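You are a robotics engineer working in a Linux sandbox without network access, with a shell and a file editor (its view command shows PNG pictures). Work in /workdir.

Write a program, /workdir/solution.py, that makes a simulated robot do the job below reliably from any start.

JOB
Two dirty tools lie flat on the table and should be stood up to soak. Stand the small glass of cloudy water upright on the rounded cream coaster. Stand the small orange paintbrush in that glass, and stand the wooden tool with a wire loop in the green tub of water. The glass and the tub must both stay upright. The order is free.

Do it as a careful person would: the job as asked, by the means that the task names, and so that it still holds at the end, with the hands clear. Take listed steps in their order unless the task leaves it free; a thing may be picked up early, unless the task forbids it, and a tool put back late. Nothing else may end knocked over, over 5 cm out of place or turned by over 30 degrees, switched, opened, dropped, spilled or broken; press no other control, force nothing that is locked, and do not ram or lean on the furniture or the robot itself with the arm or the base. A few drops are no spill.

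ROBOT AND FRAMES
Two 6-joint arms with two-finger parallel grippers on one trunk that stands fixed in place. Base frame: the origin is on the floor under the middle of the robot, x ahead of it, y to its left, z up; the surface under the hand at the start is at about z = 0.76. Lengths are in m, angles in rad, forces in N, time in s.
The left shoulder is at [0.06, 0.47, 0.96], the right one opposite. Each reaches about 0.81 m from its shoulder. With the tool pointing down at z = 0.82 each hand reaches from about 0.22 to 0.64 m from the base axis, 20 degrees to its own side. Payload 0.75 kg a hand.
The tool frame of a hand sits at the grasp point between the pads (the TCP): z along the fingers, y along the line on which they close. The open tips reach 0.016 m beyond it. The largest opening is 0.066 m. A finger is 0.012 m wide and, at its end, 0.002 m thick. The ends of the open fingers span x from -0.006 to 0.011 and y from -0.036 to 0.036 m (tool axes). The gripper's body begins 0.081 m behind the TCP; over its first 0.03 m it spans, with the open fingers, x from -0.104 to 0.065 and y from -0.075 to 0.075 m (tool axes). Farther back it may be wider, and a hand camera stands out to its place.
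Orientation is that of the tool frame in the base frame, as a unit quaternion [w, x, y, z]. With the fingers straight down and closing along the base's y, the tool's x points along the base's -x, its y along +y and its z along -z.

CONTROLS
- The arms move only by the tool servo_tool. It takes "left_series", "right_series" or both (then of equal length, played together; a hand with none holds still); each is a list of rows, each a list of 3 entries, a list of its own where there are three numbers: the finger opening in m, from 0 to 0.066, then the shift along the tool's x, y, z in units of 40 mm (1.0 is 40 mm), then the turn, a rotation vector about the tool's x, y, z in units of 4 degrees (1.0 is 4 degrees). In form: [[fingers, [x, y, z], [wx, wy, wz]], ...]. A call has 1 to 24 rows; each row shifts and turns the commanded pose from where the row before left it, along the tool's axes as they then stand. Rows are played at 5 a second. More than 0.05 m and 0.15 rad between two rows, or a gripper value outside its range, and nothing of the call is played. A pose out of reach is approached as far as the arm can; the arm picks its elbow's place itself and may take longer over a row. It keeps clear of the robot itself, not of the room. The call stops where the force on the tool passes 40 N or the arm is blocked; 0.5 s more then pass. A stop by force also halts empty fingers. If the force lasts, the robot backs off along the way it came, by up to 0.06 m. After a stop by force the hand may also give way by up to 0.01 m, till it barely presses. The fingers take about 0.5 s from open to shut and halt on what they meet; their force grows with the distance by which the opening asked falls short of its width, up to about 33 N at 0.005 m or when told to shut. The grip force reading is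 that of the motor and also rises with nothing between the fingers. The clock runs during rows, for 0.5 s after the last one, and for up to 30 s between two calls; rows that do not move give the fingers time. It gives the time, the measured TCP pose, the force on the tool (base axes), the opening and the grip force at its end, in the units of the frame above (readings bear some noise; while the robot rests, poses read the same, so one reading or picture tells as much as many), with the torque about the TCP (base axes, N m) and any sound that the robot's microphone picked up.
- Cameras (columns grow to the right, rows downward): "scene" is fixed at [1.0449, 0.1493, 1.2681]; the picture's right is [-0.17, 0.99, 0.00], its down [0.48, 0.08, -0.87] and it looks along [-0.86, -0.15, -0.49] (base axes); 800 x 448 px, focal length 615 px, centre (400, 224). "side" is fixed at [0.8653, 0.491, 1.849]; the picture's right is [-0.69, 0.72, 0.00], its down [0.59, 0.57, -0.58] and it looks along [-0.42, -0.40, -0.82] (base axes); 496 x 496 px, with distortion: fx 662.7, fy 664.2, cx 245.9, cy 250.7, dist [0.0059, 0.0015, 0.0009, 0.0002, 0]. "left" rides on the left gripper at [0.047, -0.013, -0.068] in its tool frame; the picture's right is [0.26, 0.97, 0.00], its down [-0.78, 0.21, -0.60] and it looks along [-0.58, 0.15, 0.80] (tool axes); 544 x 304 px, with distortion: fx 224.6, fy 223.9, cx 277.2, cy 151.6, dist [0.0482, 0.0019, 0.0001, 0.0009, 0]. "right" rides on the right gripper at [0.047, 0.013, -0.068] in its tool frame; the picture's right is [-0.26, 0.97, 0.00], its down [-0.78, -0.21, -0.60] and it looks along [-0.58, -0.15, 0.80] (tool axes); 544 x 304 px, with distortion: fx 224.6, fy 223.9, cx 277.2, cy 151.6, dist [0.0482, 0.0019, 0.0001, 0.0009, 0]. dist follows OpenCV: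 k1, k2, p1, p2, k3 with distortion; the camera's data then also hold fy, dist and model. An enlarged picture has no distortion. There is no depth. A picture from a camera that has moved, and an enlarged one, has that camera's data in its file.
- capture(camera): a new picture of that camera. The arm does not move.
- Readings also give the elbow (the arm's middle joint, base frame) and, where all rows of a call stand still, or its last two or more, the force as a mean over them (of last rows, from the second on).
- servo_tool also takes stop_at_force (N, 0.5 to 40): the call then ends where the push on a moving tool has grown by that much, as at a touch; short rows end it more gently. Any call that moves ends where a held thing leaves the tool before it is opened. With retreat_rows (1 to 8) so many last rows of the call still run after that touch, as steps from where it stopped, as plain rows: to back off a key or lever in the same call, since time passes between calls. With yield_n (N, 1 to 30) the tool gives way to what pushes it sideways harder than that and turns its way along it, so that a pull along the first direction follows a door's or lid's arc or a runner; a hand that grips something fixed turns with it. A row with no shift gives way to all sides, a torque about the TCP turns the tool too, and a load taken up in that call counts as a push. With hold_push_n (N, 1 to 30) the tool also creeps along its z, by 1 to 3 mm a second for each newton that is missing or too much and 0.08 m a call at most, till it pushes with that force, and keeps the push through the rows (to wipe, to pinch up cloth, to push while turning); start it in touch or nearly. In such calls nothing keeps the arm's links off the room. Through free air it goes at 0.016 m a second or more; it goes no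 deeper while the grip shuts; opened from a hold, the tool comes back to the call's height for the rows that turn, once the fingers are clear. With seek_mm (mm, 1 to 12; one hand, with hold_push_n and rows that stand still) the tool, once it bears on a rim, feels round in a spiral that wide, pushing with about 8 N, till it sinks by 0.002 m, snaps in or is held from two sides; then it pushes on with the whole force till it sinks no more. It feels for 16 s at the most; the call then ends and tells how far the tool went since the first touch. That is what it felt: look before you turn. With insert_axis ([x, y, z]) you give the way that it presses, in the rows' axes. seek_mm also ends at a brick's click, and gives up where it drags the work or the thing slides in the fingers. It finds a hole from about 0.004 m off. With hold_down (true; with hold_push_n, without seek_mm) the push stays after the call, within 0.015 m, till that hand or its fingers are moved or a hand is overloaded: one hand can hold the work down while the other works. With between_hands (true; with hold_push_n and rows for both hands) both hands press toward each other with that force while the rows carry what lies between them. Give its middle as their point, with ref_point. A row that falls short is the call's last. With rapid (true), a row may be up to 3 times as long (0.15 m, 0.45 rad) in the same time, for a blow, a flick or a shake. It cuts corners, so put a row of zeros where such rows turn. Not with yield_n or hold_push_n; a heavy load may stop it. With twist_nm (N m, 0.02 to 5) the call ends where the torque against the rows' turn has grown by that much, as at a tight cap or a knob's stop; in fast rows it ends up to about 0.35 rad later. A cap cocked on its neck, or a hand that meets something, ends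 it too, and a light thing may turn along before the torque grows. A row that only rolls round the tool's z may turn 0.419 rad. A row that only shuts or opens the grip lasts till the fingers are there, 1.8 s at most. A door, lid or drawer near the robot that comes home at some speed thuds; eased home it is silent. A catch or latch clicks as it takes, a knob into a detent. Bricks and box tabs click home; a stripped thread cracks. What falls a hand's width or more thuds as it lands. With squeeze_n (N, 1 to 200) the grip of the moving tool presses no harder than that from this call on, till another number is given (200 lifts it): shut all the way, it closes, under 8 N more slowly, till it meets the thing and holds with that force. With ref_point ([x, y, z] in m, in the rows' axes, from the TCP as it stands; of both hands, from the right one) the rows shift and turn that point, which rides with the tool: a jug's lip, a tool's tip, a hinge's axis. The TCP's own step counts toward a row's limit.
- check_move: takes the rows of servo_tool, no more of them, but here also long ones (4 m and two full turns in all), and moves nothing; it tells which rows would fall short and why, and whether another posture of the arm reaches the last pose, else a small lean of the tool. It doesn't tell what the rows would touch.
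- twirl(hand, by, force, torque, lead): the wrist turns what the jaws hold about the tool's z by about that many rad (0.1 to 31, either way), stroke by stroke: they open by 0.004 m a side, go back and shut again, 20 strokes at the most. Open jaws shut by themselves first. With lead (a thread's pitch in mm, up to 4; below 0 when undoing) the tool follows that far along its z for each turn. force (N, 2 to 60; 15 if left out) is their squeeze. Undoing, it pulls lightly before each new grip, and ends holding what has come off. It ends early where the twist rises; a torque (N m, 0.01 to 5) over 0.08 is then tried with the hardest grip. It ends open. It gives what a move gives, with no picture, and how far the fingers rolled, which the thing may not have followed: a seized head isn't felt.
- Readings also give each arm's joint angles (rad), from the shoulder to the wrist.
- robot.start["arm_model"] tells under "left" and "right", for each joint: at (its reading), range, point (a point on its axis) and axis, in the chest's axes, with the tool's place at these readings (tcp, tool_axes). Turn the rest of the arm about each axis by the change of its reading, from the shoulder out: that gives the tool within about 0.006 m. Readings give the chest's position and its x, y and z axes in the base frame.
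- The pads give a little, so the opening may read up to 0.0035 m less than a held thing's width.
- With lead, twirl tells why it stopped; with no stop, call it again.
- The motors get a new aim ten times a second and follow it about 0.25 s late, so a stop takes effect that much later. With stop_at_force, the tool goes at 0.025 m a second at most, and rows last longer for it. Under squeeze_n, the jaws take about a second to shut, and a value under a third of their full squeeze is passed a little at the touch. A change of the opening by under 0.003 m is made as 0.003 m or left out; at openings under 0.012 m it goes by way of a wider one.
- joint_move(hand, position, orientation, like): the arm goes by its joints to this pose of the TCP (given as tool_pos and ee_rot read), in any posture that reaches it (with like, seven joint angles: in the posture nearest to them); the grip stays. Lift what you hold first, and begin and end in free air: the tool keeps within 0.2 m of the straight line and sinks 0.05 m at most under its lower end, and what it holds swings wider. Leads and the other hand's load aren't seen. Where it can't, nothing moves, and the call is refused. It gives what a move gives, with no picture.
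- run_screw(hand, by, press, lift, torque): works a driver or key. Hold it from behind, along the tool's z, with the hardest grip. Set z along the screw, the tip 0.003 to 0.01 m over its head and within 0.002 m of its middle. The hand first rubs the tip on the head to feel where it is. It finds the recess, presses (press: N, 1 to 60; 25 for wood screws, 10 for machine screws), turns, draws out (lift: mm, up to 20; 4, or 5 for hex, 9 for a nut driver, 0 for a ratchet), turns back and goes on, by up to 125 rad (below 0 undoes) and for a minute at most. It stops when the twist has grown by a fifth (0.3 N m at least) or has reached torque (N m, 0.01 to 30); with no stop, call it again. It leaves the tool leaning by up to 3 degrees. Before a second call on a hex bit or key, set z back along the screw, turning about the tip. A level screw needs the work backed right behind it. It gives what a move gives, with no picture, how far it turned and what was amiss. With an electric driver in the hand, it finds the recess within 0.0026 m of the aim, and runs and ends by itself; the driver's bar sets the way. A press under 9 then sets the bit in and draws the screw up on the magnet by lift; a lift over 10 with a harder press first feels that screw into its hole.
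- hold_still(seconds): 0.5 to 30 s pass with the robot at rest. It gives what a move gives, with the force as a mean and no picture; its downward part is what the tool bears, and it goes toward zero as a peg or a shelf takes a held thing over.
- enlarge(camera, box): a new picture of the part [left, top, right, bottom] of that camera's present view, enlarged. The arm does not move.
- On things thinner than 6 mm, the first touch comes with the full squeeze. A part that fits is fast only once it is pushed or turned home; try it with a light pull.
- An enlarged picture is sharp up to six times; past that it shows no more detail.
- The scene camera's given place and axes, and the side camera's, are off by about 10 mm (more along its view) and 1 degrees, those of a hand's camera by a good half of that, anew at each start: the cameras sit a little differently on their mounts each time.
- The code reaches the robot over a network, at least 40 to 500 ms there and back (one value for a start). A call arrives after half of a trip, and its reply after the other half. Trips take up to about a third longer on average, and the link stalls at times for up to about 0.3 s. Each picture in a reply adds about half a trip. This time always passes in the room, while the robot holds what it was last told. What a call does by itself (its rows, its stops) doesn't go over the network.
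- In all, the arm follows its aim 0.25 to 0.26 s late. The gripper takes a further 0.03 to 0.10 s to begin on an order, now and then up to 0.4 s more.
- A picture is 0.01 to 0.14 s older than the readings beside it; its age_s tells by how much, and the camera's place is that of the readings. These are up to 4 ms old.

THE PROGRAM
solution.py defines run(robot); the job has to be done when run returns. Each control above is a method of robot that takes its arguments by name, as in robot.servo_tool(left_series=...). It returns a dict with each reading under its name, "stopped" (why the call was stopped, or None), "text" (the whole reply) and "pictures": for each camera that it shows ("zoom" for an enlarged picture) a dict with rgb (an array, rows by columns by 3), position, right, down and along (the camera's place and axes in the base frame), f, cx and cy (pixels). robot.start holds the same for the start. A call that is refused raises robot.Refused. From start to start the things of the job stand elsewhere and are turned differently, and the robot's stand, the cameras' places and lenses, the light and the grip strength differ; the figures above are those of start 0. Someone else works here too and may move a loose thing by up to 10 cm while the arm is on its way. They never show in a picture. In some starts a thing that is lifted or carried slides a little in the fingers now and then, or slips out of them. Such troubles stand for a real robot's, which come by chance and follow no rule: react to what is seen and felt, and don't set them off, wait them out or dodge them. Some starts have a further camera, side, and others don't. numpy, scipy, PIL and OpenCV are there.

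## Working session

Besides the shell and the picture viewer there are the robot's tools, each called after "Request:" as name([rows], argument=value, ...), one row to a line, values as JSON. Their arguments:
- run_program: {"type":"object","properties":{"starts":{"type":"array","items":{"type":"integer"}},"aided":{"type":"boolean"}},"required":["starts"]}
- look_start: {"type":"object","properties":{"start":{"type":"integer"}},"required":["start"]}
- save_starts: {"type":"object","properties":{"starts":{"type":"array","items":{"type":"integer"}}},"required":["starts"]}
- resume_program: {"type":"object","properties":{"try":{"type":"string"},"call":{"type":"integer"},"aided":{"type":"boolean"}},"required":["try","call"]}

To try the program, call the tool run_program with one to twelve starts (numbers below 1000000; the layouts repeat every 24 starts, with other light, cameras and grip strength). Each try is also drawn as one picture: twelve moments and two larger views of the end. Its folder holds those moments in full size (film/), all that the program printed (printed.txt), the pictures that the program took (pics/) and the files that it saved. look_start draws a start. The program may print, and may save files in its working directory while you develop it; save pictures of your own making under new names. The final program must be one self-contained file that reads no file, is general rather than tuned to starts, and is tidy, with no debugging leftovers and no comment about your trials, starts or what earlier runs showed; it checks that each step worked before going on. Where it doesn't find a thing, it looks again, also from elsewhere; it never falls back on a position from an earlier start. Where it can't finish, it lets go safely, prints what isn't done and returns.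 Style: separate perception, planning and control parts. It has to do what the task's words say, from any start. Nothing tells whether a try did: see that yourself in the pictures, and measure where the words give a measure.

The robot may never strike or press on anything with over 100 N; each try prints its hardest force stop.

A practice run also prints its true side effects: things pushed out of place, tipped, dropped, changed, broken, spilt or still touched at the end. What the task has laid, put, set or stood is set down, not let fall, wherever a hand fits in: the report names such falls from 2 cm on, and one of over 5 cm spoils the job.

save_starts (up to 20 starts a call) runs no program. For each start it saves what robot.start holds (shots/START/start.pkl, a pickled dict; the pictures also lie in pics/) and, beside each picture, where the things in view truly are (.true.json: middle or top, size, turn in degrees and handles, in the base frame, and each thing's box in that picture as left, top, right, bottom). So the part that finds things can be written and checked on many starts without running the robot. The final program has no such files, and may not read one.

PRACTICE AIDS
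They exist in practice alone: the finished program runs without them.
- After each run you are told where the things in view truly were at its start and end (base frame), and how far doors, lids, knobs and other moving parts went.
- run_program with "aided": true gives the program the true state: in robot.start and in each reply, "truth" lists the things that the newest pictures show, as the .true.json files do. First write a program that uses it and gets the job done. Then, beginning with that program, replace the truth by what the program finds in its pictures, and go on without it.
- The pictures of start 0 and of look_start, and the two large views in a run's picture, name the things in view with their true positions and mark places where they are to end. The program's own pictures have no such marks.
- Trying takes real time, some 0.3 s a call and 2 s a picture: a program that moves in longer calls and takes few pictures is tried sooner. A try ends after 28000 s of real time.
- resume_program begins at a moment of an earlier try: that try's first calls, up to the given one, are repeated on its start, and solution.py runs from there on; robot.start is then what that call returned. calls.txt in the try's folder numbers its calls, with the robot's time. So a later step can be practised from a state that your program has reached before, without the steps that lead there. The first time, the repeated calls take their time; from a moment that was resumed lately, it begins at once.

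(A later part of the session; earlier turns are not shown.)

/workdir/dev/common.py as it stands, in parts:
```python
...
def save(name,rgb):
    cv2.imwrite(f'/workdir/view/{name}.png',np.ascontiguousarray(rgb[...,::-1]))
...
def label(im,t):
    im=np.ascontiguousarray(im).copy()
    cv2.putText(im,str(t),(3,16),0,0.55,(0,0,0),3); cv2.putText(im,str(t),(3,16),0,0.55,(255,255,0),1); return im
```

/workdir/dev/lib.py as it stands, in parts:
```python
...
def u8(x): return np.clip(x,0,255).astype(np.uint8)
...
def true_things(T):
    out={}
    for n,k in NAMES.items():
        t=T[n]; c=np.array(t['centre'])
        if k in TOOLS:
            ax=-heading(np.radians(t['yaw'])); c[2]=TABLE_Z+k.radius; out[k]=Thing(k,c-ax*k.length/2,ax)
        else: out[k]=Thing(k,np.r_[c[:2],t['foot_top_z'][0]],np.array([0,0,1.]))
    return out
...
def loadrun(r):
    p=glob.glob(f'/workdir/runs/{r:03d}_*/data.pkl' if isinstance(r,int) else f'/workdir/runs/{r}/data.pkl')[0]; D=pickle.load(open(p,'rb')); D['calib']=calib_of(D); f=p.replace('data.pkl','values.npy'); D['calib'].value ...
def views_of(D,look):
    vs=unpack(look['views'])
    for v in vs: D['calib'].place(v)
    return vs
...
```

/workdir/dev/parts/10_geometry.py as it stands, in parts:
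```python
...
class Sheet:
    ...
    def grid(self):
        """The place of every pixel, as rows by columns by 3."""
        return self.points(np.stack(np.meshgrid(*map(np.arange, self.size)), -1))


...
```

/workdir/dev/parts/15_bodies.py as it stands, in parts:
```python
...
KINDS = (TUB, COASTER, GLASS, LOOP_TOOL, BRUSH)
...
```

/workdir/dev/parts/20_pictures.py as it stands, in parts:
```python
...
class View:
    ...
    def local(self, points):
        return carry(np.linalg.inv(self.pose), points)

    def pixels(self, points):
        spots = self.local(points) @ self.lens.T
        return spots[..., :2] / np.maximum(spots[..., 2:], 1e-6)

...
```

```bash
cd /workdir/dev; cat parts/50_planning.py parts/60_control.py
```

```text
# =============================================================================
# Planning
# =============================================================================
# A placing is (x, y, z, azimuth, lean): where a thing's base is, and how far its
# axis leans from upright toward the azimuth. A hold is a Thing in the tool frame.

AZIMUTHS = np.radians(np.arange(0, 360, 15))
UP = np.array([0.0, 0.0, 1.0])


@dataclass
class Visit:
    """The stances of a hand before, at and after taking or leaving a thing."""
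    side: str
    hold: Thing
    stances: np.ndarray
    cost: float


def opening_for(kind):
    """How far the jaws open round a thing."""
    return min(2 * kind.radius + 0.024, WIDE_OPEN)


def holds_of(kind):
    """The ways to take a thing off the table, each with its drawback."""
    if kind is GLASS:
        choices = [(0.0, tilt, 0.006, (tilt / 1.2) ** 2) for tilt in np.radians(np.arange(-10, 61, 7))]
    else:
        # A lying tool is pinched with the fingertips on the table, the better the more upright they stand.
        choices = [(lean, tilt, FINGERTIP + (FINGERTIP_HALF_WIDTH * abs(np.sin(tilt)) - kind.radius) / np.cos(tilt),
                    0.007 / kind.radius * (tilt / 0.8) ** 2)
                   for lean in (np.pi / 2, -np.pi / 2) for tilt in np.radians(np.arange(-32, 49, 8))]
    for grip in kind.grips:
        for lean, tilt, depth, drawback in choices:
            axis = -np.array([np.sin(lean + tilt), 0, np.cos(lean + tilt)])
            yield Thing(kind, depth * UP - grip * axis, axis), drawback


def placings_of(thing):
    """The placings that describe a thing as it stands or lies."""
    if thing.kind is GLASS:
        turns = lattice(AZIMUTHS, [0.0])
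    else:
        azimuth = np.arctan2(thing.axis[1], thing.axis[0])
        turns = np.array([(azimuth, np.pi / 2), (azimuth + np.pi, -np.pi / 2)])
    return np.c_[np.tile(thing.base, (len(turns), 1)), turns]


def placings_at_goal(kind, goal):
    """The placings in which a thing may be let go at its goal, and their drawbacks.
    A tool is left with its dirty end just over the vessel's floor and its handle
    just off the rim; it rests best with that end a little beyond the middle."""
    if kind is GLASS:
        return placings_of(Thing(kind, goal.at(goal.kind.length), UP)), 0.0
    gap, vessel = 0.003, goal.kind
    azimuth, lean = lattice(AZIMUTHS, np.radians(np.r_[-44:-10:3, 11:45:3])).T
    beyond = ((vessel.length - vessel.floor - gap) * np.tan(abs(lean))
              + (kind.radius + gap) / np.cos(lean) - (vessel.radius - WALL))
    bases = goal.at(vessel.floor + gap) - (np.sign(lean) * beyond)[:, None] * heading(azimuth)
    share = beyond / vessel.foot_radius
    usable = (share > -0.35) & (share < 0.45)
    return np.c_[bases, azimuth, lean][usable], 6 * (share[usable] - 0.15) ** 2


def stances_for(hold, placings):
    """The stances that put a held thing into these placings, also if it sits askew in the jaws."""
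    stances, (x, skew, z) = np.array(placings, float), hold.axis
    lean = np.copysign(np.arccos(np.clip(np.cos(stances[..., 4]) / np.hypot(x, z), -1, 1)), stances[..., 4])
    if hold.kind is not GLASS:
        stances[..., 3] -= np.arctan(skew / (np.hypot(x, z) * np.sin(lean) + 1e-9))
    stances[..., 4] = wrap(np.arctan2(-x, -z) - lean)
    stances[..., :3] -= stance_axes(stances) @ hold.base
    return stances


def shifted(stances, shift):
    return stances + np.concatenate([shift, np.zeros(np.shape(shift)[:-1] + (2,))], -1)


def effort(starts, ends):
    """How far stances lie apart, a radian of turn counting as 0.15 m."""
    return np.linalg.norm((ends - starts) * [1, 1, 1, 0.15, 0.15], axis=-1)


class Planner:
    """Chooses holds, stances and routes for the things and arms as they are now."""

    BACK_OFF, RELAY_COST = 0.06, 2.0

    def __init__(self, kinematics, clutter, things, stances):
        self.kinematics, self.clutter, self.things, self.stances = kinematics, clutter, things, stances
        self.body = np.concatenate(body_points(0.018))
        self.limbs = {}
        for side, stance in stances.items():
            elbow, wrist, _ = kinematics[side].chain(kinematics[side].joints(stance)[0])
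            self.limbs[side] = [Thing.between(elbow, wrist, LINK_RADIUS), Thing.between(wrist, stance[:3], 0.08)]

    def strain(self, side, stances, opening, load=None, touched=()):
        """A cost for each stance that grows near the joints' limits and near obstacles,
        and is infinite where the stance is impossible."""
        margin = self.kinematics[side].joints(stances)[1]
        able = margin > 0.04
        fingers = np.concatenate(finger_points(opening, 0.014))
        parts = np.concatenate([fingers, self.body] + ([load.surface()] if load else []))
        points = stances[able][:, None, :3] + parts @ np.swapaxes(stance_axes(stances[able]), 1, 2)
        room = self.clutter.distance(points)
        room[:, len(fingers):] = np.minimum(room, points[..., 2] - TABLE_Z)[:, len(fingers):]
        for thing in list(self.things.values()) + self.limbs[other(side)]:
            if not (load and thing.kind is load.kind):
                first = len(fingers) if thing.kind in touched else 0
                room[:, first:] = np.minimum(room[:, first:], thing.distance(points[:, first:]))
        room = room.min(1, initial=1.0)
        cost = np.full(margin.shape, np.inf)
        cost[able] = np.where(room > 0.003, np.maximum(1 - margin[able] / 0.3, 0) ** 2
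                              + 3 * np.maximum(1 - room / 0.025, 0) ** 2, np.inf)
        return cost

    def _visits(self, side, hold, placings, rise):
        """For each placing: the stance with the empty hand backed off, at the thing,
        and with the thing raised; and the cost of the three."""
        kind = hold.kind
        at = self.kinematics[side].unwound(stances_for(hold, placings))
        stances = np.stack([shifted(at, -self.BACK_OFF * stance_axes(at)[..., 2]), at, shifted(at, rise * UP)], 1)
        cost = np.where(self.kinematics[side].joints(stances)[1].min(1) > 0.04, 0.3 * at[:, 4] ** 2, np.inf)
        for index, weight, load in ((1, 1.0, None), (0, 0.3, None), (2, 0.3, hold)):
            able = np.isfinite(cost)
            cost[able] += weight * self.strain(side, stances[able, index], opening_for(kind), load, [kind])
        return stances, cost

    def _best(self, side, hold, stances, costs):
        costs = costs + 0.5 * effort(self.stances[side], stances[:, 0])
        return Visit(side, hold, stances[np.argmin(costs)], costs.min())

    def pick(self, side, hold):
        return self._best(side, hold, *self._visits(side, hold, placings_of(self.things[hold.kind]), lift_for(hold.kind)))

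    def delivery(self, side, hold):
        goal = self.things[GOALS[hold.kind]]
        placings, drawbacks = placings_at_goal(hold.kind, goal)
        rise = lift_for(GLASS) - goal.kind.length if hold.kind is GLASS else goal.kind.length + 0.015
        stances, costs = self._visits(side, hold, placings, rise)
        return self._best(side, hold, stances[:, ::-1], costs + drawbacks)

    def _free_placings(self, kind):
        """Placings on the bare table, as spots by ways of describing each, with drawbacks."""
        spots = np.c_[lattice(np.arange(0.26, 0.58, 0.03), np.arange(-0.21, 0.22, 0.03), [TABLE_Z])]
        if kind is GLASS:
            things = [Thing(kind, spot, UP) for spot in spots]
        else:
            things = [Thing(kind, spot + kind.radius * UP - axis * kind.length / 2, axis)
                      for spot in spots for axis in heading(AZIMUTHS)]
        points = np.array([thing.at(np.linspace(0, kind.length, 9)) for thing in things])
        room = self.clutter.room_at(points)
        for thing in self.things.values():
            if thing.kind is not kind:
                room = np.minimum(room, thing.distance(points))
        room = room.min(1) - kind.radius
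        usable = np.flatnonzero(room > 0.015)
        return (np.array([placings_of(things[index]) for index in usable]),
                np.maximum(1 - room[usable] / 0.05, 0) ** 2)

    def set_down(self, side, hold):
        """A visit that leaves the held thing on the table, if possible where one of
        the arms can take it on to its goal."""
        kind = hold.kind
        placings, drawbacks = self._free_placings(kind)
        if not len(placings):
            return Visit(side, hold, None, np.inf)
        flat = placings.reshape(-1, 5)
        onward = np.full(len(placings), 100.0)
        for visit in self._deliveries(kind):
            costs = self._visits(visit.side, visit.hold, flat, lift_for(kind))[1]
            onward = np.minimum(onward, visit.cost + costs.reshape(len(placings), -1).min(1))
        stances, costs = self._visits(side, hold, flat, lift_for(kind))
        return self._best(side, hold, stances[:, ::-1], costs + np.repeat(drawbacks + onward, placings.shape[1]))

    def _deliveries(self, kind, most=5):
        """The easiest deliveries of a thing, whatever its present place."""
        visits = []
        for hold, drawback in holds_of(kind) if GOALS[kind] in self.things else ():
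            for side in SIDES:
                visits.append(self.delivery(side, hold))
                visits[-1].cost += drawback
        return sorted((visit for visit in visits if np.isfinite(visit.cost)), key=lambda visit: visit.cost)[:most]

    def transfer(self, kind):
        """The pick that starts a thing's best way to its goal, and whether that way
        leads through a stop on the table. Its cost is that of the whole way."""
        options = []
        for hold, drawback in holds_of(kind):
            for side in SIDES:
                visit = self.pick(side, hold)
                visit.cost += drawback
                if np.isfinite(visit.cost):
                    options.append((visit.cost + self.delivery(side, hold).cost, False, visit))
        if min((cost for cost, _, _ in options), default=0) > self.RELAY_COST + 1.5:
            for side in SIDES:
                visits = [visit for _, _, visit in options if visit.side == side]
                if visits:
                    visit = min(visits, key=lambda visit: visit.cost)
                    options.append((visit.cost + self.set_down(side, visit.hold).cost + self.RELAY_COST, True, visit))
        cost, relayed, visit = min(options, key=lambda option: option[0], default=(np.inf, False, None))
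        return (replace(visit, cost=cost), relayed) if cost < 100 else (None, False)

    def route(self, side, goal, opening, load=None):
        """Stances that lead the hand clear of everything to `goal`, or None. The
        glass is kept upright and, where there is a way round things, low."""
        kinematics, start = self.kinematics[side], self.stances[side]
        goal, level = kinematics.unwound(goal), bool(load) and load.kind is GLASS
        routes = []
        for rise in (0.0, 0.03, 0.07, 0.12, 0.17):
            height = max(start[2], goal[2]) + rise
            first, last = np.r_[start[:2], height, start[3:]], np.r_[goal[:2], height, goal[3:]]
            middle = (first + last) / 2
            outward = heading(kinematics.bearing(middle))
            for pull, swing, turn, upright in lattice([0, -0.06, -0.12, -0.2, 0.06, 0.12], [0, -0.1, 0.1],
                                                      [0, -0.8, 0.8], [0] if level else [0, 1]):
                via = middle + [*(pull * outward + swing * np.cross(UP, outward)), turn, -upright * middle[4]]
                routes.append(np.array([start, first, via, last, goal]))
                if rise == 0:
                    routes.append(np.array([start, *np.linspace(start, goal, 5)[1:4] + [[0], [1], [0]] * (via - middle), goal]))
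        routes = np.array(routes)
        lengths = effort(routes[:, :-1], routes[:, 1:])
        prices = 3 * lengths.sum(1) + (20 * (routes[:, 2, 2] - goal[2]) if level else 0)
        # Stances next to the two ends may be as tight as the ends themselves.
        allowed = np.minimum(self.strain(side, np.array([start, goal]), opening, load), 5.0)
        best, best_price = None, np.inf
        for index in np.argsort(prices):
            if prices[index] >= best_price:
                break
            reached = np.r_[0, np.cumsum(lengths[index] + 1e-9)]
            marks = np.arange(0.012, reached[-1], 0.012)
            stances = np.stack([np.interp(marks, reached, column) for column in routes[index].T], 1)
            if kinematics.joints(stances)[1].min(initial=1) <= 0.04:
                continue
            excuse = np.where(marks < 0.04, allowed[0], 0) + np.where(marks > reached[-1] - 0.04, allowed[1], 0)
            price = prices[index] + 2 * (self.strain(side, stances, opening, load) - excuse).max(initial=0)
            if price < best_price:
                best, best_price = routes[index, 1:], price
        return best


def lift_for(kind):
    """How far a thing is raised off the table before it is carried."""
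    return 0.028 if kind is GLASS else 0.04


def other(side):
    return SIDES[1 - SIDES.index(side)]
# =============================================================================
# Control
# =============================================================================

class Arm:
    """Moves one arm through true stances, allowing for its calibration and friction."""

    # How far a joint's aim must lead it to move it toward larger or smaller angles.
    LEAD_UP = np.array([0.002, 0.009, 0.007, 0.003, 0.002, 0.004])
    LEAD_DOWN = np.array([-0.001, -0.020, -0.007, -0.005, -0.007, -0.002])
    ROWS_PER_CALL = 24

    def __init__(self, rig, side):
        self.rig, self.side = rig, side
        self.kinematics = rig.kinematics[side]
        self.opening = WIDE_OPEN
        self.aim = self.readings

    @property
    def readings(self):
        return np.array(self.rig.reply[f"{self.side}_joint angles"])[Kinematics.REAL_JOINTS]

    @property
    def pose(self):
        return self.rig.calibration.tool_pose(self.side, self.readings)

    @property
    def stance(self):
        pose = self.pose
        azimuth = np.arctan2(-pose[0, 1], pose[1, 1])
        tilt = np.arctan2(pose[:3, 2] @ heading(azimuth), -pose[2, 2])
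        return self.kinematics.unwound([*pose[:3, 3], azimuth, tilt])

    @property
    def width(self):
        return self.rig.reply[f"{self.side}_gripper_width"]

    def follow(self, route, pace=1.0, opening=None):
        """Goes through the stances of `route` in turn, easing in and out."""
        self.opening = self.opening if opening is None else opening
        corners = np.array([self.stance, *self.kinematics.unwound(route)])
        legs = np.diff(corners, axis=0)
        rows = np.maximum(np.linalg.norm(legs[:, :3], axis=1) / 0.022,
                          np.linalg.norm(legs[:, 3:], axis=1) / 0.085) / pace
        reached = np.r_[0, np.cumsum(rows + 1e-9)]
        calls = int(np.ceil(reached[-1] / (self.ROWS_PER_CALL - 4)))
        length = reached[-1] / calls
        count = int(np.ceil(length)) + (3 if length > 2 else 1)
        speeds = np.minimum(np.minimum(np.arange(count) + 1, count - np.arange(count)), 2.5)
        for call in range(calls):
            marks = length * (call + np.cumsum(speeds) / speeds.sum())
            stances = np.stack([np.interp(marks, reached, column) for column in corners.T], 1)
            self._play(self._aims(stances))

    def settle(self, stance, tolerance=0.002):
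        """Corrects what friction left of the way to `stance`."""
        for _ in range(3):
            if np.linalg.norm(self.pose[:3, 3] - stance[:3]) < tolerance:
                return
            self._play(self._aims([stance]) * 2)

    def rest(self):
        """Takes the pull off the joints, so that the arm doesn't creep on."""
        self._play([self.readings + (self.LEAD_UP + self.LEAD_DOWN) / 2])

    def grip(self, opening, steps=3, **options):
        """Moves the jaws gently to an opening, and gives them time to get there."""
        self._play([self.aim] * (steps + 2), np.r_[np.linspace(self.width, opening, steps + 1)[1:], opening, opening], **options)
        self.opening = opening

    def _aims(self, stances):
        """Joint aims that bring the tool to each stance despite the joints' friction."""
        at, aims = self.readings, []
        lead = self.aim - at
        for wanted in self.rig.calibration.readings_for(self.side, stances):
            up, down = wanted - at > 0.0008, wanted - at < -0.0008
            lead = np.where(up, np.maximum(lead, self.LEAD_UP), lead)
            lead = np.where(down, np.minimum(lead, self.LEAD_DOWN), lead)
            lead = np.clip(lead, 2 * self.LEAD_DOWN - 0.01, 2 * self.LEAD_UP + 0.01)
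            at = np.where(up | down, wanted, at)
            aims.append(wanted + lead)
        return aims

    def _play(self, aims, openings=None, **options):
        rows, before = [], self.kinematics.pose(self.aim)
        openings = np.full(len(aims), self.opening) if openings is None else openings.clip(0, WIDE_OPEN)
        for aim, opening in zip(aims, openings):
            after = self.kinematics.pose(aim)
            step = pose_change(np.eye(4), np.linalg.inv(before) @ after)
            rows.append([float(opening), (step[:3] / 0.04).tolist(), (np.degrees(step[3:]) / 4).tolist()])
            before = after
        reply = self.rig.call("servo_tool", **{f"{self.side}_series": rows}, **options)
        self.aim = self.readings if reply["stopped"] else aims[-1]
        if reply["stopped"]:
            raise Setback(f"the {self.side} arm stopped: {reply['stopped']}")


class Rig:
    """The robot: its two arms, its cameras and their calibration."""

    def __init__(self, robot):
        self.robot, self.reply = robot, robot.start
        self.lenses = robot.start["pictures"]
        self.fixed_cameras = [name for name in self.lenses if name not in SIDES]
        self.kinematics = {side: Kinematics(robot.start["arm_model"][side], robot.start["chest position"])
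                           for side in SIDES}
        self.calibration = Calibration(self.kinematics, self.lenses)
        self.arms = {side: Arm(self, side) for side in SIDES}
        self.mounts = {side: np.linalg.inv(self.arms[side].pose) @ told_pose(self.lenses[side]) for side in SIDES}

    def call(self, control, **arguments):
        self.reply = getattr(self.robot, control)(**arguments)
        return self.reply

    def look(self, cameras, points, detail):
        """A view from each camera that can see some of the points, enlarged to about
        `detail` pixels per metre."""
        joints = {side: arm.readings for side, arm in self.arms.items()}
        openings = {side: arm.width for side, arm in self.arms.items()}
        views = []
        for camera in cameras:
            lens = self.lenses[camera]
            told = (self.kinematics[camera].pose(joints[camera]) @ self.mounts[camera]
                    if camera in SIDES else told_pose(lens))
            to_camera = np.linalg.inv(self.calibration.camera_pose(camera, told, joints))
            tiles = [self.robot.enlarge(camera=camera, box=box)["pictures"]["zoom"]
                     for box in zoom_boxes(lens, carry(to_camera, points), detail)]
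            if tiles:
                views.append(View(camera, tiles, joints, openings))
                self.calibration.place(views[-1])
        return views
```

```bash
cd /workdir/dev; cat parts/70_job.py recorder.py stub.py lib.py common.py p1.py
```

```text
# =============================================================================
# The job
# =============================================================================

def stance_of(side, x, y, z, azimuth, tilt):
    """A stance given for the left arm, in degrees, or its mirror image for the right."""
    mirror = 1 if side == "left" else -1
    return np.array([x, mirror * y, z, mirror * np.radians(azimuth), np.radians(tilt)])


class Job:
    """Looks, plans and moves one thing at a time until everything is at its goal."""

    # Out of the way, with the camera on the table.
    HOME = (0.33, 0.38, 1.06, -72, 33)
    # Between them, these show all of the table from many sides and turn every joint.
    LOOKOUTS = [(0.28, 0.10, 1.02, 10, -14), (0.41, 0.10, 1.02, 25, -5), (0.50, 0.10, 0.99, -20, 18),
                (0.46, 0.12, 0.98, -120, 12), (0.44, 0.14, 1.00, -175, -15), (0.30, 0.08, 0.99, -85, -8),
                (0.36, 0.20, 0.98, -55, 28)]
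    TABLE = lattice(np.linspace(0.2, 0.74, 19), np.linspace(-0.38, 0.32, 24), [TABLE_Z])
    MOST_ROUNDS = 14

    def __init__(self, robot):
        self.rig = Rig(robot)
        self.arms = self.rig.arms
        self.things, self.clutter = {}, None
        self.squeeze = 12 if int(robot.start['left_tool_pos'][0] * 1e4) % 2 else 200
        note('squeeze', self.squeeze)

    def run(self):
        self.survey()
        for _ in range(self.MOST_ROUNDS):
            if not self.left_to_do():
                self.check(KINDS)
            choice = self.choose()
            if choice is None:
                break
            visit, relayed = choice
            try:
                hold = self.take(visit)
                self.leave(visit.side, hold, relayed)
            except Setback as setback:
                print(f"Trying again: {setback}.")
                self.withdraw(visit.side)
            self.go_home(visit.side)
            self.check([visit.hold.kind, GOALS[visit.hold.kind]])
        for kind in self.left_to_do():
            print(f"Not done: the {kind.name} is not standing on or in the {GOALS[kind].name}.")

    # ----- knowing where things are

    def survey(self):
        """Calibrates the robot on the table and finds the things and the clutter."""
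        for side, arm in self.arms.items():
            arm.follow([stance_of(side, *self.HOME)], opening=WIDE_OPEN)
            arm.rest()
        views = self.rig.look(self.rig.fixed_cameras, self.TABLE, 1700)
        for side, arm in self.arms.items():
            for lookout in self.LOOKOUTS:
                arm.follow([stance_of(side, *lookout)])
                arm.rest()
                views += self.rig.look([side], self.TABLE, 1200)
            arm.follow([stance_of(side, *self.HOME)])
            arm.rest()
        self.fit = self.rig.calibration.fit(views)
        self.update(KINDS, views, anywhere=True)
        self.clutter = Clutter(views, self.things.values())

    def update(self, kinds, views, anywhere=False):
        """Finds things in the views, near their last places or anywhere. Gives those not found."""
        for kind in kinds:
            thing = find(kind, views, self.things, None if anywhere else self.things.get(kind))
            self.things.pop(kind, None)
            if thing:
                self.things[kind] = thing
        return [kind for kind in kinds if kind not in self.things]

    def glance(self, things):
        """Close views of the places of some things, from every camera."""
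        points = padded(np.concatenate([thing.surface() for thing in things]), 0.025)
        return self.rig.look(self.rig.lenses, points, 1800)

    def check(self, kinds):
        """Looks whether things are where they should be, and searches for those that aren't."""
        kinds = [kind for kind in KINDS if kind in kinds or kind not in self.things]
        views = []
        for kind in kinds:
            if kind in self.things and not (kind in GOALS and GOALS[kind] in kinds and self.is_done(kind)):
                views += self.glance([self.things[kind]] + [self.things[k] for k in GOALS if GOALS[k] is kind and self.is_done(k)])
        missing = self.update(kinds, views)
        if missing:
            self.update(missing, self.rig.look(self.rig.lenses, self.TABLE, 1400), anywhere=True)

    def is_done(self, kind):
        thing, goal = self.things.get(kind), self.things.get(GOALS[kind])
        if not (thing and goal):
            return False
        off_middle = np.linalg.norm((thing.base - goal.base)[:2])
        if kind is GLASS:
            return off_middle < 0.012
        return off_middle < goal.kind.radius and thing.axis[2] > 0.4

    def left_to_do(self):
        return [kind for kind in GOALS if not self.is_done(kind)]

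    # ----- deciding

    def planner(self):
        stances = {side: arm.stance for side, arm in self.arms.items()}
        return Planner(self.rig.kinematics, self.clutter, self.things, stances)

    def choose(self):
        """The next pick: the glass before the tools, the easier tool first."""
        choices = []
        for kind in self.left_to_do():
            if kind in self.things and GOALS[kind] in self.things:
                visit, relayed = self.planner().transfer(kind)
                if visit and kind is GLASS:
                    return visit, relayed
                if visit:
                    choices.append((visit, relayed))
        return min(choices, key=lambda choice: choice[0].cost, default=None)

    # ----- moving

    def travel(self, side, goal, opening, hold=None):
        arm = self.arms[side]
        route = self.planner().route(side, goal, arm.width if hold else opening, hold)
        if route is None:
            raise Setback(f"no clear way for the {side} arm")
        arm.follow(route, pace=0.45 if hold and hold.kind is GLASS else 0.9, opening=opening)
        arm.rest()

    def go_home(self, side):
        arm, home = self.arms[side], stance_of(side, *self.HOME)
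        route = self.planner().route(side, home, arm.opening)
        arm.follow([shifted(arm.stance, 0.1 * UP), home] if route is None else route)
        arm.grip(WIDE_OPEN, steps=1)
        arm.rest()

    def withdraw(self, side):
        """Opens the hand and draws it back along its fingers."""
        arm = self.arms[side]
        arm.grip(max(arm.opening, min(arm.width + 0.024, WIDE_OPEN)))
        arm.follow([shifted(arm.stance, -Planner.BACK_OFF * arm.pose[:3, 2])], pace=0.5)

    def take(self, visit):
        """Picks a thing up, and gives the hold on it."""
        side, kind, arm = visit.side, visit.hold.kind, self.arms[visit.side]
        self.travel(side, visit.stances[0], opening_for(kind))
        if self.update([kind], self.glance([self.things[kind]])):
            raise Setback(f"the {kind.name} is not where it was")
        visit = self.planner().pick(side, visit.hold)
        if not np.isfinite(visit.cost) or effort(arm.stance, visit.stances[0]) > 0.05:
            raise Setback(f"the {kind.name} has been moved")
        before, at, raised = visit.stances
        near = at + (before - at) * (0 if kind is GLASS else 0.12)
        arm.follow([before, near], pace=0.45)
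        arm.settle(near)
        if kind is not GLASS:
            arm.follow([shifted(at, -0.006 * UP)], pace=0.15)
        self.probe('open', side, visit.hold, at, False)
        arm.grip(0.0, steps=6, squeeze_n=self.squeeze)
        self.probe("gripped", side, visit.hold, at, False)
        self.feel(side, kind)
        arm.follow([raised], pace=0.3)
        arm.settle(raised, 0.005)
        self.probe("raised", side, visit.hold, raised)
        self.feel(side, kind)
        return visit.hold

    def feel(self, side, kind):
        """Makes sure that the jaws stand as wide as the thing is."""
        width = self.arms[side].width
        if not kind.radius * 0.3 < width < 2 * kind.radius + 0.005:
            raise Setback(f"the {kind.name} is not in the {side} hand")

    def leave(self, side, hold, relayed):
        """Brings the held thing to its goal, or to a stop on the table, and lets go."""
        kind, arm = hold.kind, self.arms[side]
        plan = lambda: (self.planner().set_down if relayed else self.planner().delivery)(side, hold)
        visit = plan()
        for _ in range(4):
            if not np.isfinite(visit.cost):
                raise Setback(f"no place for the {kind.name}")
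            self.travel(side, visit.stances[0], 0.0, hold)
            self.feel(side, kind)
            watched = [hold.carried(arm.pose)] + ([] if relayed else [self.things[GOALS[kind]]])
            views = self.glance(watched)
            hold = find_in_hand(hold, arm.pose, views)
            if not relayed and self.update([GOALS[kind]], views):
                self.check([GOALS[kind]])
            visit = plan()
            if effort(arm.stance, visit.stances[0]) < 0.015:
                break
        above, at, after = visit.stances
        arm.settle(above)
        arm.follow([at], pace=0.25)
        arm.settle(at)
        self.probe("lowered", side, hold, at)
        arm.grip(opening_for(kind), steps=5)
        self.things[kind] = hold.carried(arm.pose)
        arm.follow([after], pace=0.4)


def run(robot):
    Job(robot).run()
import pickle as _pickle, time as _time, traceback as _tb
NAMES={'small glass':GLASS,'round clay coaster':COASTER,'small paintbrush':BRUSH,'wire loop tool':LOOP_TOOL,'clay reclaim tub':TUB}
class REC:
    truth={}; looks=[]; events=[]; n=0; t=0; job=None; trace=[]
NOTES=[]
def note(*a): NOTES.append('[%d %.0fs] '%(REC.n,REC.t)+' '.join(np.array2string(x,precision=1,suppress_small=True,max_line_width=200) if isinstance(x,np.ndarray) else ('%.1f'%x if isinstance(x,float) else str(x)) for x in a))
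def dump(name,x): _pickle.dump(x,open(name,'wb'))
class Recorder:
    def __init__(s,robot):
        s.robot=robot; s.start=robot.start; s.Refused=robot.Refused; s.see(robot.start)
    def see(s,r):
        for t in r.get('truth',[]):
            old=REC.truth.get(t['name'])
            if old and t['name'] in('vitamin bottle','clear parts tray','instruction leaflet','cardboard box') and np.linalg.norm(np.subtract(old['centre'],t['centre']))>0.004: note('MOVED',t['name'],old['centre'],t['centre'])
            REC.truth[t['name']]=dict(t,n=REC.n)
            if t['name'] in NAMES: REC.trace.append((REC.n,REC.t,t))
    def __getattr__(s,name):
        def f(**k):
            r=getattr(s.robot,name)(**k); REC.n+=1; REC.t=r.get('time',REC.t); s.see(r)
            if r.get('stopped'): note('STOPPED',r['stopped'])
            if name!='enlarge':
                REC.events.append((REC.n,name,k,{a:b for a,b in r.items() if a not in('pictures','truth')}))
                for a in r:
                    if 'sound' in a or 'heard' in a or 'short' in a: note(a,r[a])
            return r
        return f
_vinit=View.__init__
def _vi(self,camera,tiles,joints,openings):
    _vinit(self,camera,tiles,joints,openings)
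    self.raw=dict(camera=camera,told=self.told,joints=joints,openings=openings,pics=[(cv2.imencode('.jpg',t['rgb'][...,2::-1],[1,97,cv2.IMWRITE_JPEG_SAMPLING_FACTOR,cv2.IMWRITE_JPEG_SAMPLING_FACTOR_444])[1],lens_matrix(t['f'],t['cx'],t['cy'])) for t in tiles])
View.__init__=_vi
def pack(views):
    for v in views: v.raw['pose']=v.pose
    return [v.raw for v in views]
def tup(t): return None if t is None else (t.kind.name,t.base.copy(),t.axis.copy())
def true_thing(kind):
    t=[REC.truth.get(n) for n,k in NAMES.items() if k is kind][0]
    if t is None: return None
    c=np.array(t['centre'])
    if kind in TOOLS:
        up=np.sin(np.radians(t['tilt'] if t['tilt']<=90 else 180-t['tilt'])); up=0 if up<0.03 else up
        ax=-heading(np.radians(t['yaw']))*np.sqrt(1-up*up)+up*UP
        if not up and c[2]<TABLE_Z+kind.radius+0.002: c[2]=TABLE_Z+kind.radius
        return Thing(kind,c-ax*kind.length/2,ax)
    return Thing(kind,np.r_[c[:2],t['foot_top_z'][0]],UP)
def record(what,views,**k): REC.looks.append(dict(what=what,n=REC.n,views=pack(views),truth=dict(REC.truth),**k))
def _probe(self,what,side,hold,wanted,pics=True):
    arm=self.arms[side]; th=hold.carried(arm.pose); msg=[what,hold.kind.name[:5],side[0],'err',(arm.stance-wanted)[:3]*1e3,'az,tilt',np.degrees(wanted[3:]),'w',arm.width*1e3]
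    if PROBE and pics:
        views=self.rig.look([c for c in self.rig.lenses if c in PROBE or c==side],padded(th.surface(),0.02),1500); record(what,views,hold=tup(hold),side=side,tool=arm.pose)
    t=true_thing(hold.kind)
    if t and 'truth' in self.rig.reply:
        g=hold.kind.length/2 if hold.kind is GLASS else -hold.base@hold.axis; h=t.carried(np.linalg.inv(arm.pose))
        msg+=['true grip pt-pred',(h.at(g)-hold.at(g))*1e3,'skew,pivot',np.degrees([np.arcsin(h.axis[1]),wrap(np.arctan2(-h.axis[0],-h.axis[2])-np.arctan2(-hold.axis[0],-hold.axis[2]))])]
    note(*msg)
Job.probe=_probe
PROBE=('scene',)
def run(robot):
    job=None
    try:
        job=REC.job=Job(Recorder(robot)); job.run()
    except Exception: print(_tb.format_exc()[-900:])
    finally:
        note('end',getattr(job,'fit',None),[(n[6:11],t['tilt']) for n,t in REC.truth.items() if n in NAMES]); open('notes.txt','w').write('\n'.join(NOTES)+'\n')
        st={k:v for k,v in robot.start.items()}
        dump('data.pkl',dict(looks=REC.looks,start=st,values=job.rig.calibration.values,events=REC.events,trace=REC.trace))
def find(kind,views,things,near):
    t=true_thing(kind); record('find',views,kind=kind.name,near=tup(near),things=[tup(x) for x in things.values()])
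    if t and near and np.linalg.norm(t.middle-near.middle)>0.006: note('find',kind.name,'shift',(t.middle-near.middle)*1e3)
    if t and near and np.linalg.norm(t.middle-near.middle)>0.04: return None
    return t
def find_in_hand(hold,pose,views):
    record('hand',views,hold=tup(hold),tool=pose); t=true_thing(hold.kind).carried(np.linalg.inv(pose))
    note('in hand: true-pred',(t.middle-hold.middle)*1e3)
    return Thing(hold.kind,t.base,hold.axis) if hold.kind is GLASS else t
import glob
exec(''.join(open(f).read()+'\n\n' for f in sorted(glob.glob('/workdir/dev/parts/*.py'))))
from common import *
def pose_of(P): 
    R=np.array([P['right'],P['down'],P['along']]).T
    return rigid(Rotation.from_matrix(R).as_matrix(),P['position'])
def undist(P):
    if 'dist' not in P: return P
    K=np.array([[P['f'],0,P['cx']-.5],[0,P['fy'],P['cy']-.5],[0,0,1]]); f=P['f']*1.03
    K2=np.array([[f,0,P['cx']-.5],[0,f,P['cy']-.5],[0,0,1]])
    return dict(P,rgb=cv2.undistort(P['rgb'],K,np.array(P['dist']),None,K2),f=f)
def tool_of(r,h):
    q=r[h+'_ee_rot']; return rigid(Rotation.from_quat(q[1:]+q[:1]).as_matrix(),r[h+'_tool_pos'])
def unpack(vs):
    out=[]
    for d in vs:
        R=d['told']; tiles=[dict(rgb=cv2.imdecode(png,1)[...,::-1 if png.ravel()[0]==255 else 1],f=l[0,0],cx=l[0,2]+.5,cy=l[1,2]+.5,right=R[:3,0],down=R[:3,1],along=R[:3,2],position=R[:3,3]) for png,l in d['pics']]
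        v=View(d['camera'],tiles,d['joints'],d.get('openings',dict(left=0.066,right=0.066))); v.pose=d['pose']; v.ntiles=len(tiles)
        out.append(v)
    return out
def calib_of(D):
    st=D['start']; c=Calibration({s:Kinematics(st['arm_model'][s],st['chest position']) for s in SIDES},st['pictures']); c.values=D['values'].copy(); return c
def u8(x): return np.clip(x,0,255).astype(np.uint8)
def fit_to(im,w,h):
    k=min(w/im.shape[1],h/im.shape[0]); return cv2.resize(im,None,fx=k,fy=k,interpolation=cv2.INTER_AREA)
def latest(s,name='views.pkl'): return sorted(glob.glob(f'/workdir/runs/*_start{s}/{name}'))[-1]
def loadviews(s):
    D=pickle.load(open(latest(s),'rb')); return unpack(D['views']),D
def flat(v,sheet):
    c,d=v.flatten(sheet); return u8(c*(d>0)[...,None]),d
NAMES={'small glass':GLASS,'round clay coaster':COASTER,'small paintbrush':BRUSH,'wire loop tool':LOOP_TOOL,'clay reclaim tub':TUB}
def true_things(T):
    out={}
    for n,k in NAMES.items():
        t=T[n]; c=np.array(t['centre'])
        if k in TOOLS:
            ax=-heading(np.radians(t['yaw'])); c[2]=TABLE_Z+k.radius; out[k]=Thing(k,c-ax*k.length/2,ax)
        else: out[k]=Thing(k,np.r_[c[:2],t['foot_top_z'][0]],np.array([0,0,1.]))
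    return out
def clutter_pic(c):
    H=((c.field<0).sum(0)*c.CELL); im=cv2.applyColorMap(np.clip(H/0.15*255,0,255).astype(np.uint8),cv2.COLORMAP_JET)[...,::-1].copy()
    im[H==0]=60; im[c.room>0]=200
    return cv2.resize(im,None,fx=4,fy=4,interpolation=cv2.INTER_NEAREST)
def fake_clutter(th):
    c=Clutter.__new__(Clutter); c.sheet=Sheet.level(AREA_LOW,AREA_HIGH,TABLE_Z,c.CELL); cells=c.sheet.grid(); levels=np.arange(0,0.3,c.CELL)
    H=np.zeros(cells.shape[:2],np.float32)
    for n,t in th.items():
        if n in NAMES or not ('size' in t or 'corners' in t): continue
        if 'corners' in t: P=np.array(t['corners']); top=t['top_z']+0.02
        else:
            a=heading(np.radians(t.get('yaw',0))); b=np.cross(UP,a); P=np.array([t['centre']+i*a*t['size'][0]/2+j*b*t['size'][1]/2 for i,j in((1,1),(1,-1),(-1,-1),(-1,1))]); top=t['foot_top_z'][1]+0.02
        m=np.zeros(H.shape,np.uint8); cv2.fillConvexPoly(m,np.round(c.sheet.pixels(P)).astype(np.int32),1); H=np.maximum(H,m*(top-TABLE_Z))
    taken=levels[:,None,None]<H
    c.field=(ndimage.distance_transform_edt(~taken)-0.5)*c.CELL
    c.room=ndimage.distance_transform_edt(np.pad((H==0)&(cells[...,0]>0.25)&(cells[...,1]>-0.2),1))[1:-1,1:-1]*c.CELL
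    return c
def fmt(s): return '(%.2f %.2f %.3f %4.0f %3.0f)'%(*s[:3],*np.degrees(s[3:]))

KN={k.name:k for k in KINDS}
def untup(t): return None if t is None else Thing(KN[t[0]],t[1],t[2])
def loadrun(r):
    p=glob.glob(f'/workdir/runs/{r:03d}_*/data.pkl' if isinstance(r,int) else f'/workdir/runs/{r}/data.pkl')[0]; D=pickle.load(open(p,'rb')); D['calib']=calib_of(D); f=p.replace('data.pkl','values.npy'); D['calib'].values=np.load(f) if os.path.exists(f) else D['calib'].values; D['name']=p.split('/')[-2]; return D
def views_of(D,look):
    vs=unpack(look['views'])
    for v in vs: D['calib'].place(v)
    return vs
def bright(im,g=0.7): return u8(255*(np.clip(im,0,255)/255)**g)
import pickle, json, glob, numpy as np, cv2, os
def load(s):
    d=pickle.load(open(f'/workdir/shots/{s}/start.pkl','rb'))
    th={}
    allth=[]
    for f in sorted(glob.glob(f'/workdir/shots/{s}/pics/*.true.json')):
        for t in json.load(open(f))['things']:
            if t['name'] not in th: th[t['name']]=t
    return d,th
def save(name,rgb):
    cv2.imwrite(f'/workdir/view/{name}.png',np.ascontiguousarray(rgb[...,::-1]))
def grid(ims,n):
    h=max(i.shape[0] for i in ims); w=max(i.shape[1] for i in ims)
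    ims=[np.pad(i,((0,h-i.shape[0]),(0,w-i.shape[1]),(0,0))) for i in ims]
    while len(ims)%n: ims.append(np.zeros_like(ims[0]))
    return np.vstack([np.hstack(ims[i:i+n]) for i in range(0,len(ims),n)])
def label(im,t):
    im=np.ascontiguousarray(im).copy()
    cv2.putText(im,str(t),(3,16),0,0.55,(0,0,0),3); cv2.putText(im,str(t),(3,16),0,0.55,(255,255,0),1); return im
from lib import *
import time,sys
HOME=np.array([0.33,0.38,1.06,np.radians(-68),np.radians(15)]); H={'left':HOME,'right':HOME*[1,-1,1,-1,1]}
for s in map(int,sys.argv[1:]):
    d,th=load(s)
    if not all(n in th for n in NAMES): print(s,'missing'); continue
    K={h:Kinematics(d['arm_model'][h],d['chest position']) for h in SIDES}; T=true_things(th); c=fake_clutter(th); out=[]; t0=time.time()
    for kind in (GLASS,LOOP_TOOL,BRUSH):
        for leg in range(3):
            P=Planner(K,c,T,dict(H)); v,rel=P.transfer(kind)
            if v is None: out.append(kind.name[:5]+' NONE'); break
            r0=P.route(v.side,v.stances[0],0.066)
            P=Planner(K,c,T,{**H,v.side:v.stances[2]}); w=P.set_down(v.side,v.hold) if rel else P.delivery(v.side,v.hold)
            r1=P.route(v.side,w.stances[0],2*kind.radius,v.hold)
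            T[kind]=v.hold.carried(stance_pose(w.stances[1]))
            r2=Planner(K,c,T,{**H,v.side:w.stances[2]}).route(v.side,H[v.side],opening_for(kind))
            dl=np.degrees(np.arctan2(-v.hold.axis[0],-v.hold.axis[2])); 
            out.append('%s %s%s %.1f t%.0f>%.0f%s%s'%(kind.name[:5],v.side[0],'~' if rel else '',v.cost,np.degrees(v.stances[1,4]),np.degrees(w.stances[1,4]),'' if kind is GLASS or rel else ' l%.0f'%(dl-np.degrees(w.stances[1,4])),''.join(' NOROUTE%d'%i for i,r in enumerate((r0,r1,r2)) if r is None))+(' z%.0f'%(1e3*(r1[:,2].max()-v.stances[2,2])) if kind is GLASS and r1 is not None else ''))
            if not rel: break
    print(s,' | '.join(out),'%.0fs'%(time.time()-t0),flush=True)
```

```bash
cd /workdir/dev; cat > b1.py <<'E'
from lib import *
import sys
D=loadrun(sys.argv[1])
print([(i,l['what'],l.get('kind','')[:5],len(l['views'])) for i,l in enumerate(D['looks'])])
vs=views_of(D,D['looks'][0])
print([(v.camera,v.image.shape[:2],v.ntiles) for v in vs])
T=true_things(D['looks'][0]['truth'])
rows=[]
for k in KINDS:
    th=T[k]; ims=[]
    for v in vs:
        p=v.pixels(th.middle); L=v.local(th.middle)
        if L[2]<0.05: continue
        s=v.lens[0,0]/L[2]; r=max(k.length*0.6,k.radius*1.6)*s
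        if not(0<p[0]<v.image.shape[1] and 0<p[1]<v.image.shape[0]) or not v.clear[int(p[1]),int(p[0])]: continue
        M=np.array([[80/r,0,80-p[0]*80/r],[0,80/r,80-p[1]*80/r]])
        ims.append(label(cv2.warpAffine(u8(v.image),M,(160,160),flags=cv2.INTER_AREA),'%s %d'%(v.camera[:2],s)))
    ims=ims[:9]
    while len(ims)<9: ims.append(np.zeros((160,160,3),np.uint8))
    rows+=ims
save('b1',grid(rows,9))
E
python3 b1.py 010_start1
```

```text
[(0, 'find', 'tub', 16), (1, 'find', 'coast', 16), (2, 'find', 'glass', 16), (3, 'find', 'wire ', 16), (4, 'find', 'paint', 16), (5, 'find', 'glass', 4), (6, 'raised', '', 2), (7, 'hand', '', 4), (8, 'find', 'coast', 4), (9, 'lowered', '', 2), (10, 'find', 'coast', 4), (11, 'find', 'glass', 4), (12, 'find', 'paint', 4), (13, 'raised', '', 2), (14, 'hand', '', 4), (15, 'find', 'glass', 4), (16, 'lowered', '', 2), (17, 'find', 'glass', 4), (18, 'find', 'paint', 4), (19, 'find', 'wire ', 4), (20, 'raised', '', 2), (21, 'hand', '', 4), (22, 'find', 'tub', 4), (23, 'hand', '', 4), (24, 'find', 'tub', 4), (25, 'hand', '', 4), (26, 'find', 'tub', 4), (27, 'lowered', '', 2), (28, 'find', 'tub', 4), (29, 'find', 'wire ', 4), (30, 'find', 'tub', 8), (31, 'find', 'coast', 8), (32, 'find', 'glass', 8), (33, 'find', 'wire ', 8), (34, 'find', 'paint', 8)]
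[('scene', (448, 1378), 2), ('side', (892, 1340), 6), ('left', (568, 844), 4), ('left', (534, 1016), 4), ('left', (315, 1014), 2), ('left', (517, 1016), 4), ('left', (571, 931), 4), ('left', (570, 825), 4), ('left', (428, 1005), 4), ('right', (569, 884), 4), ('right', (540, 1013), 4), ('right', (308, 1003), 2), ('right', (498, 1016), 4), ('right', (572, 987), 4), ('right', (570, 828), 4), ('right', (407, 1007), 4)]
```

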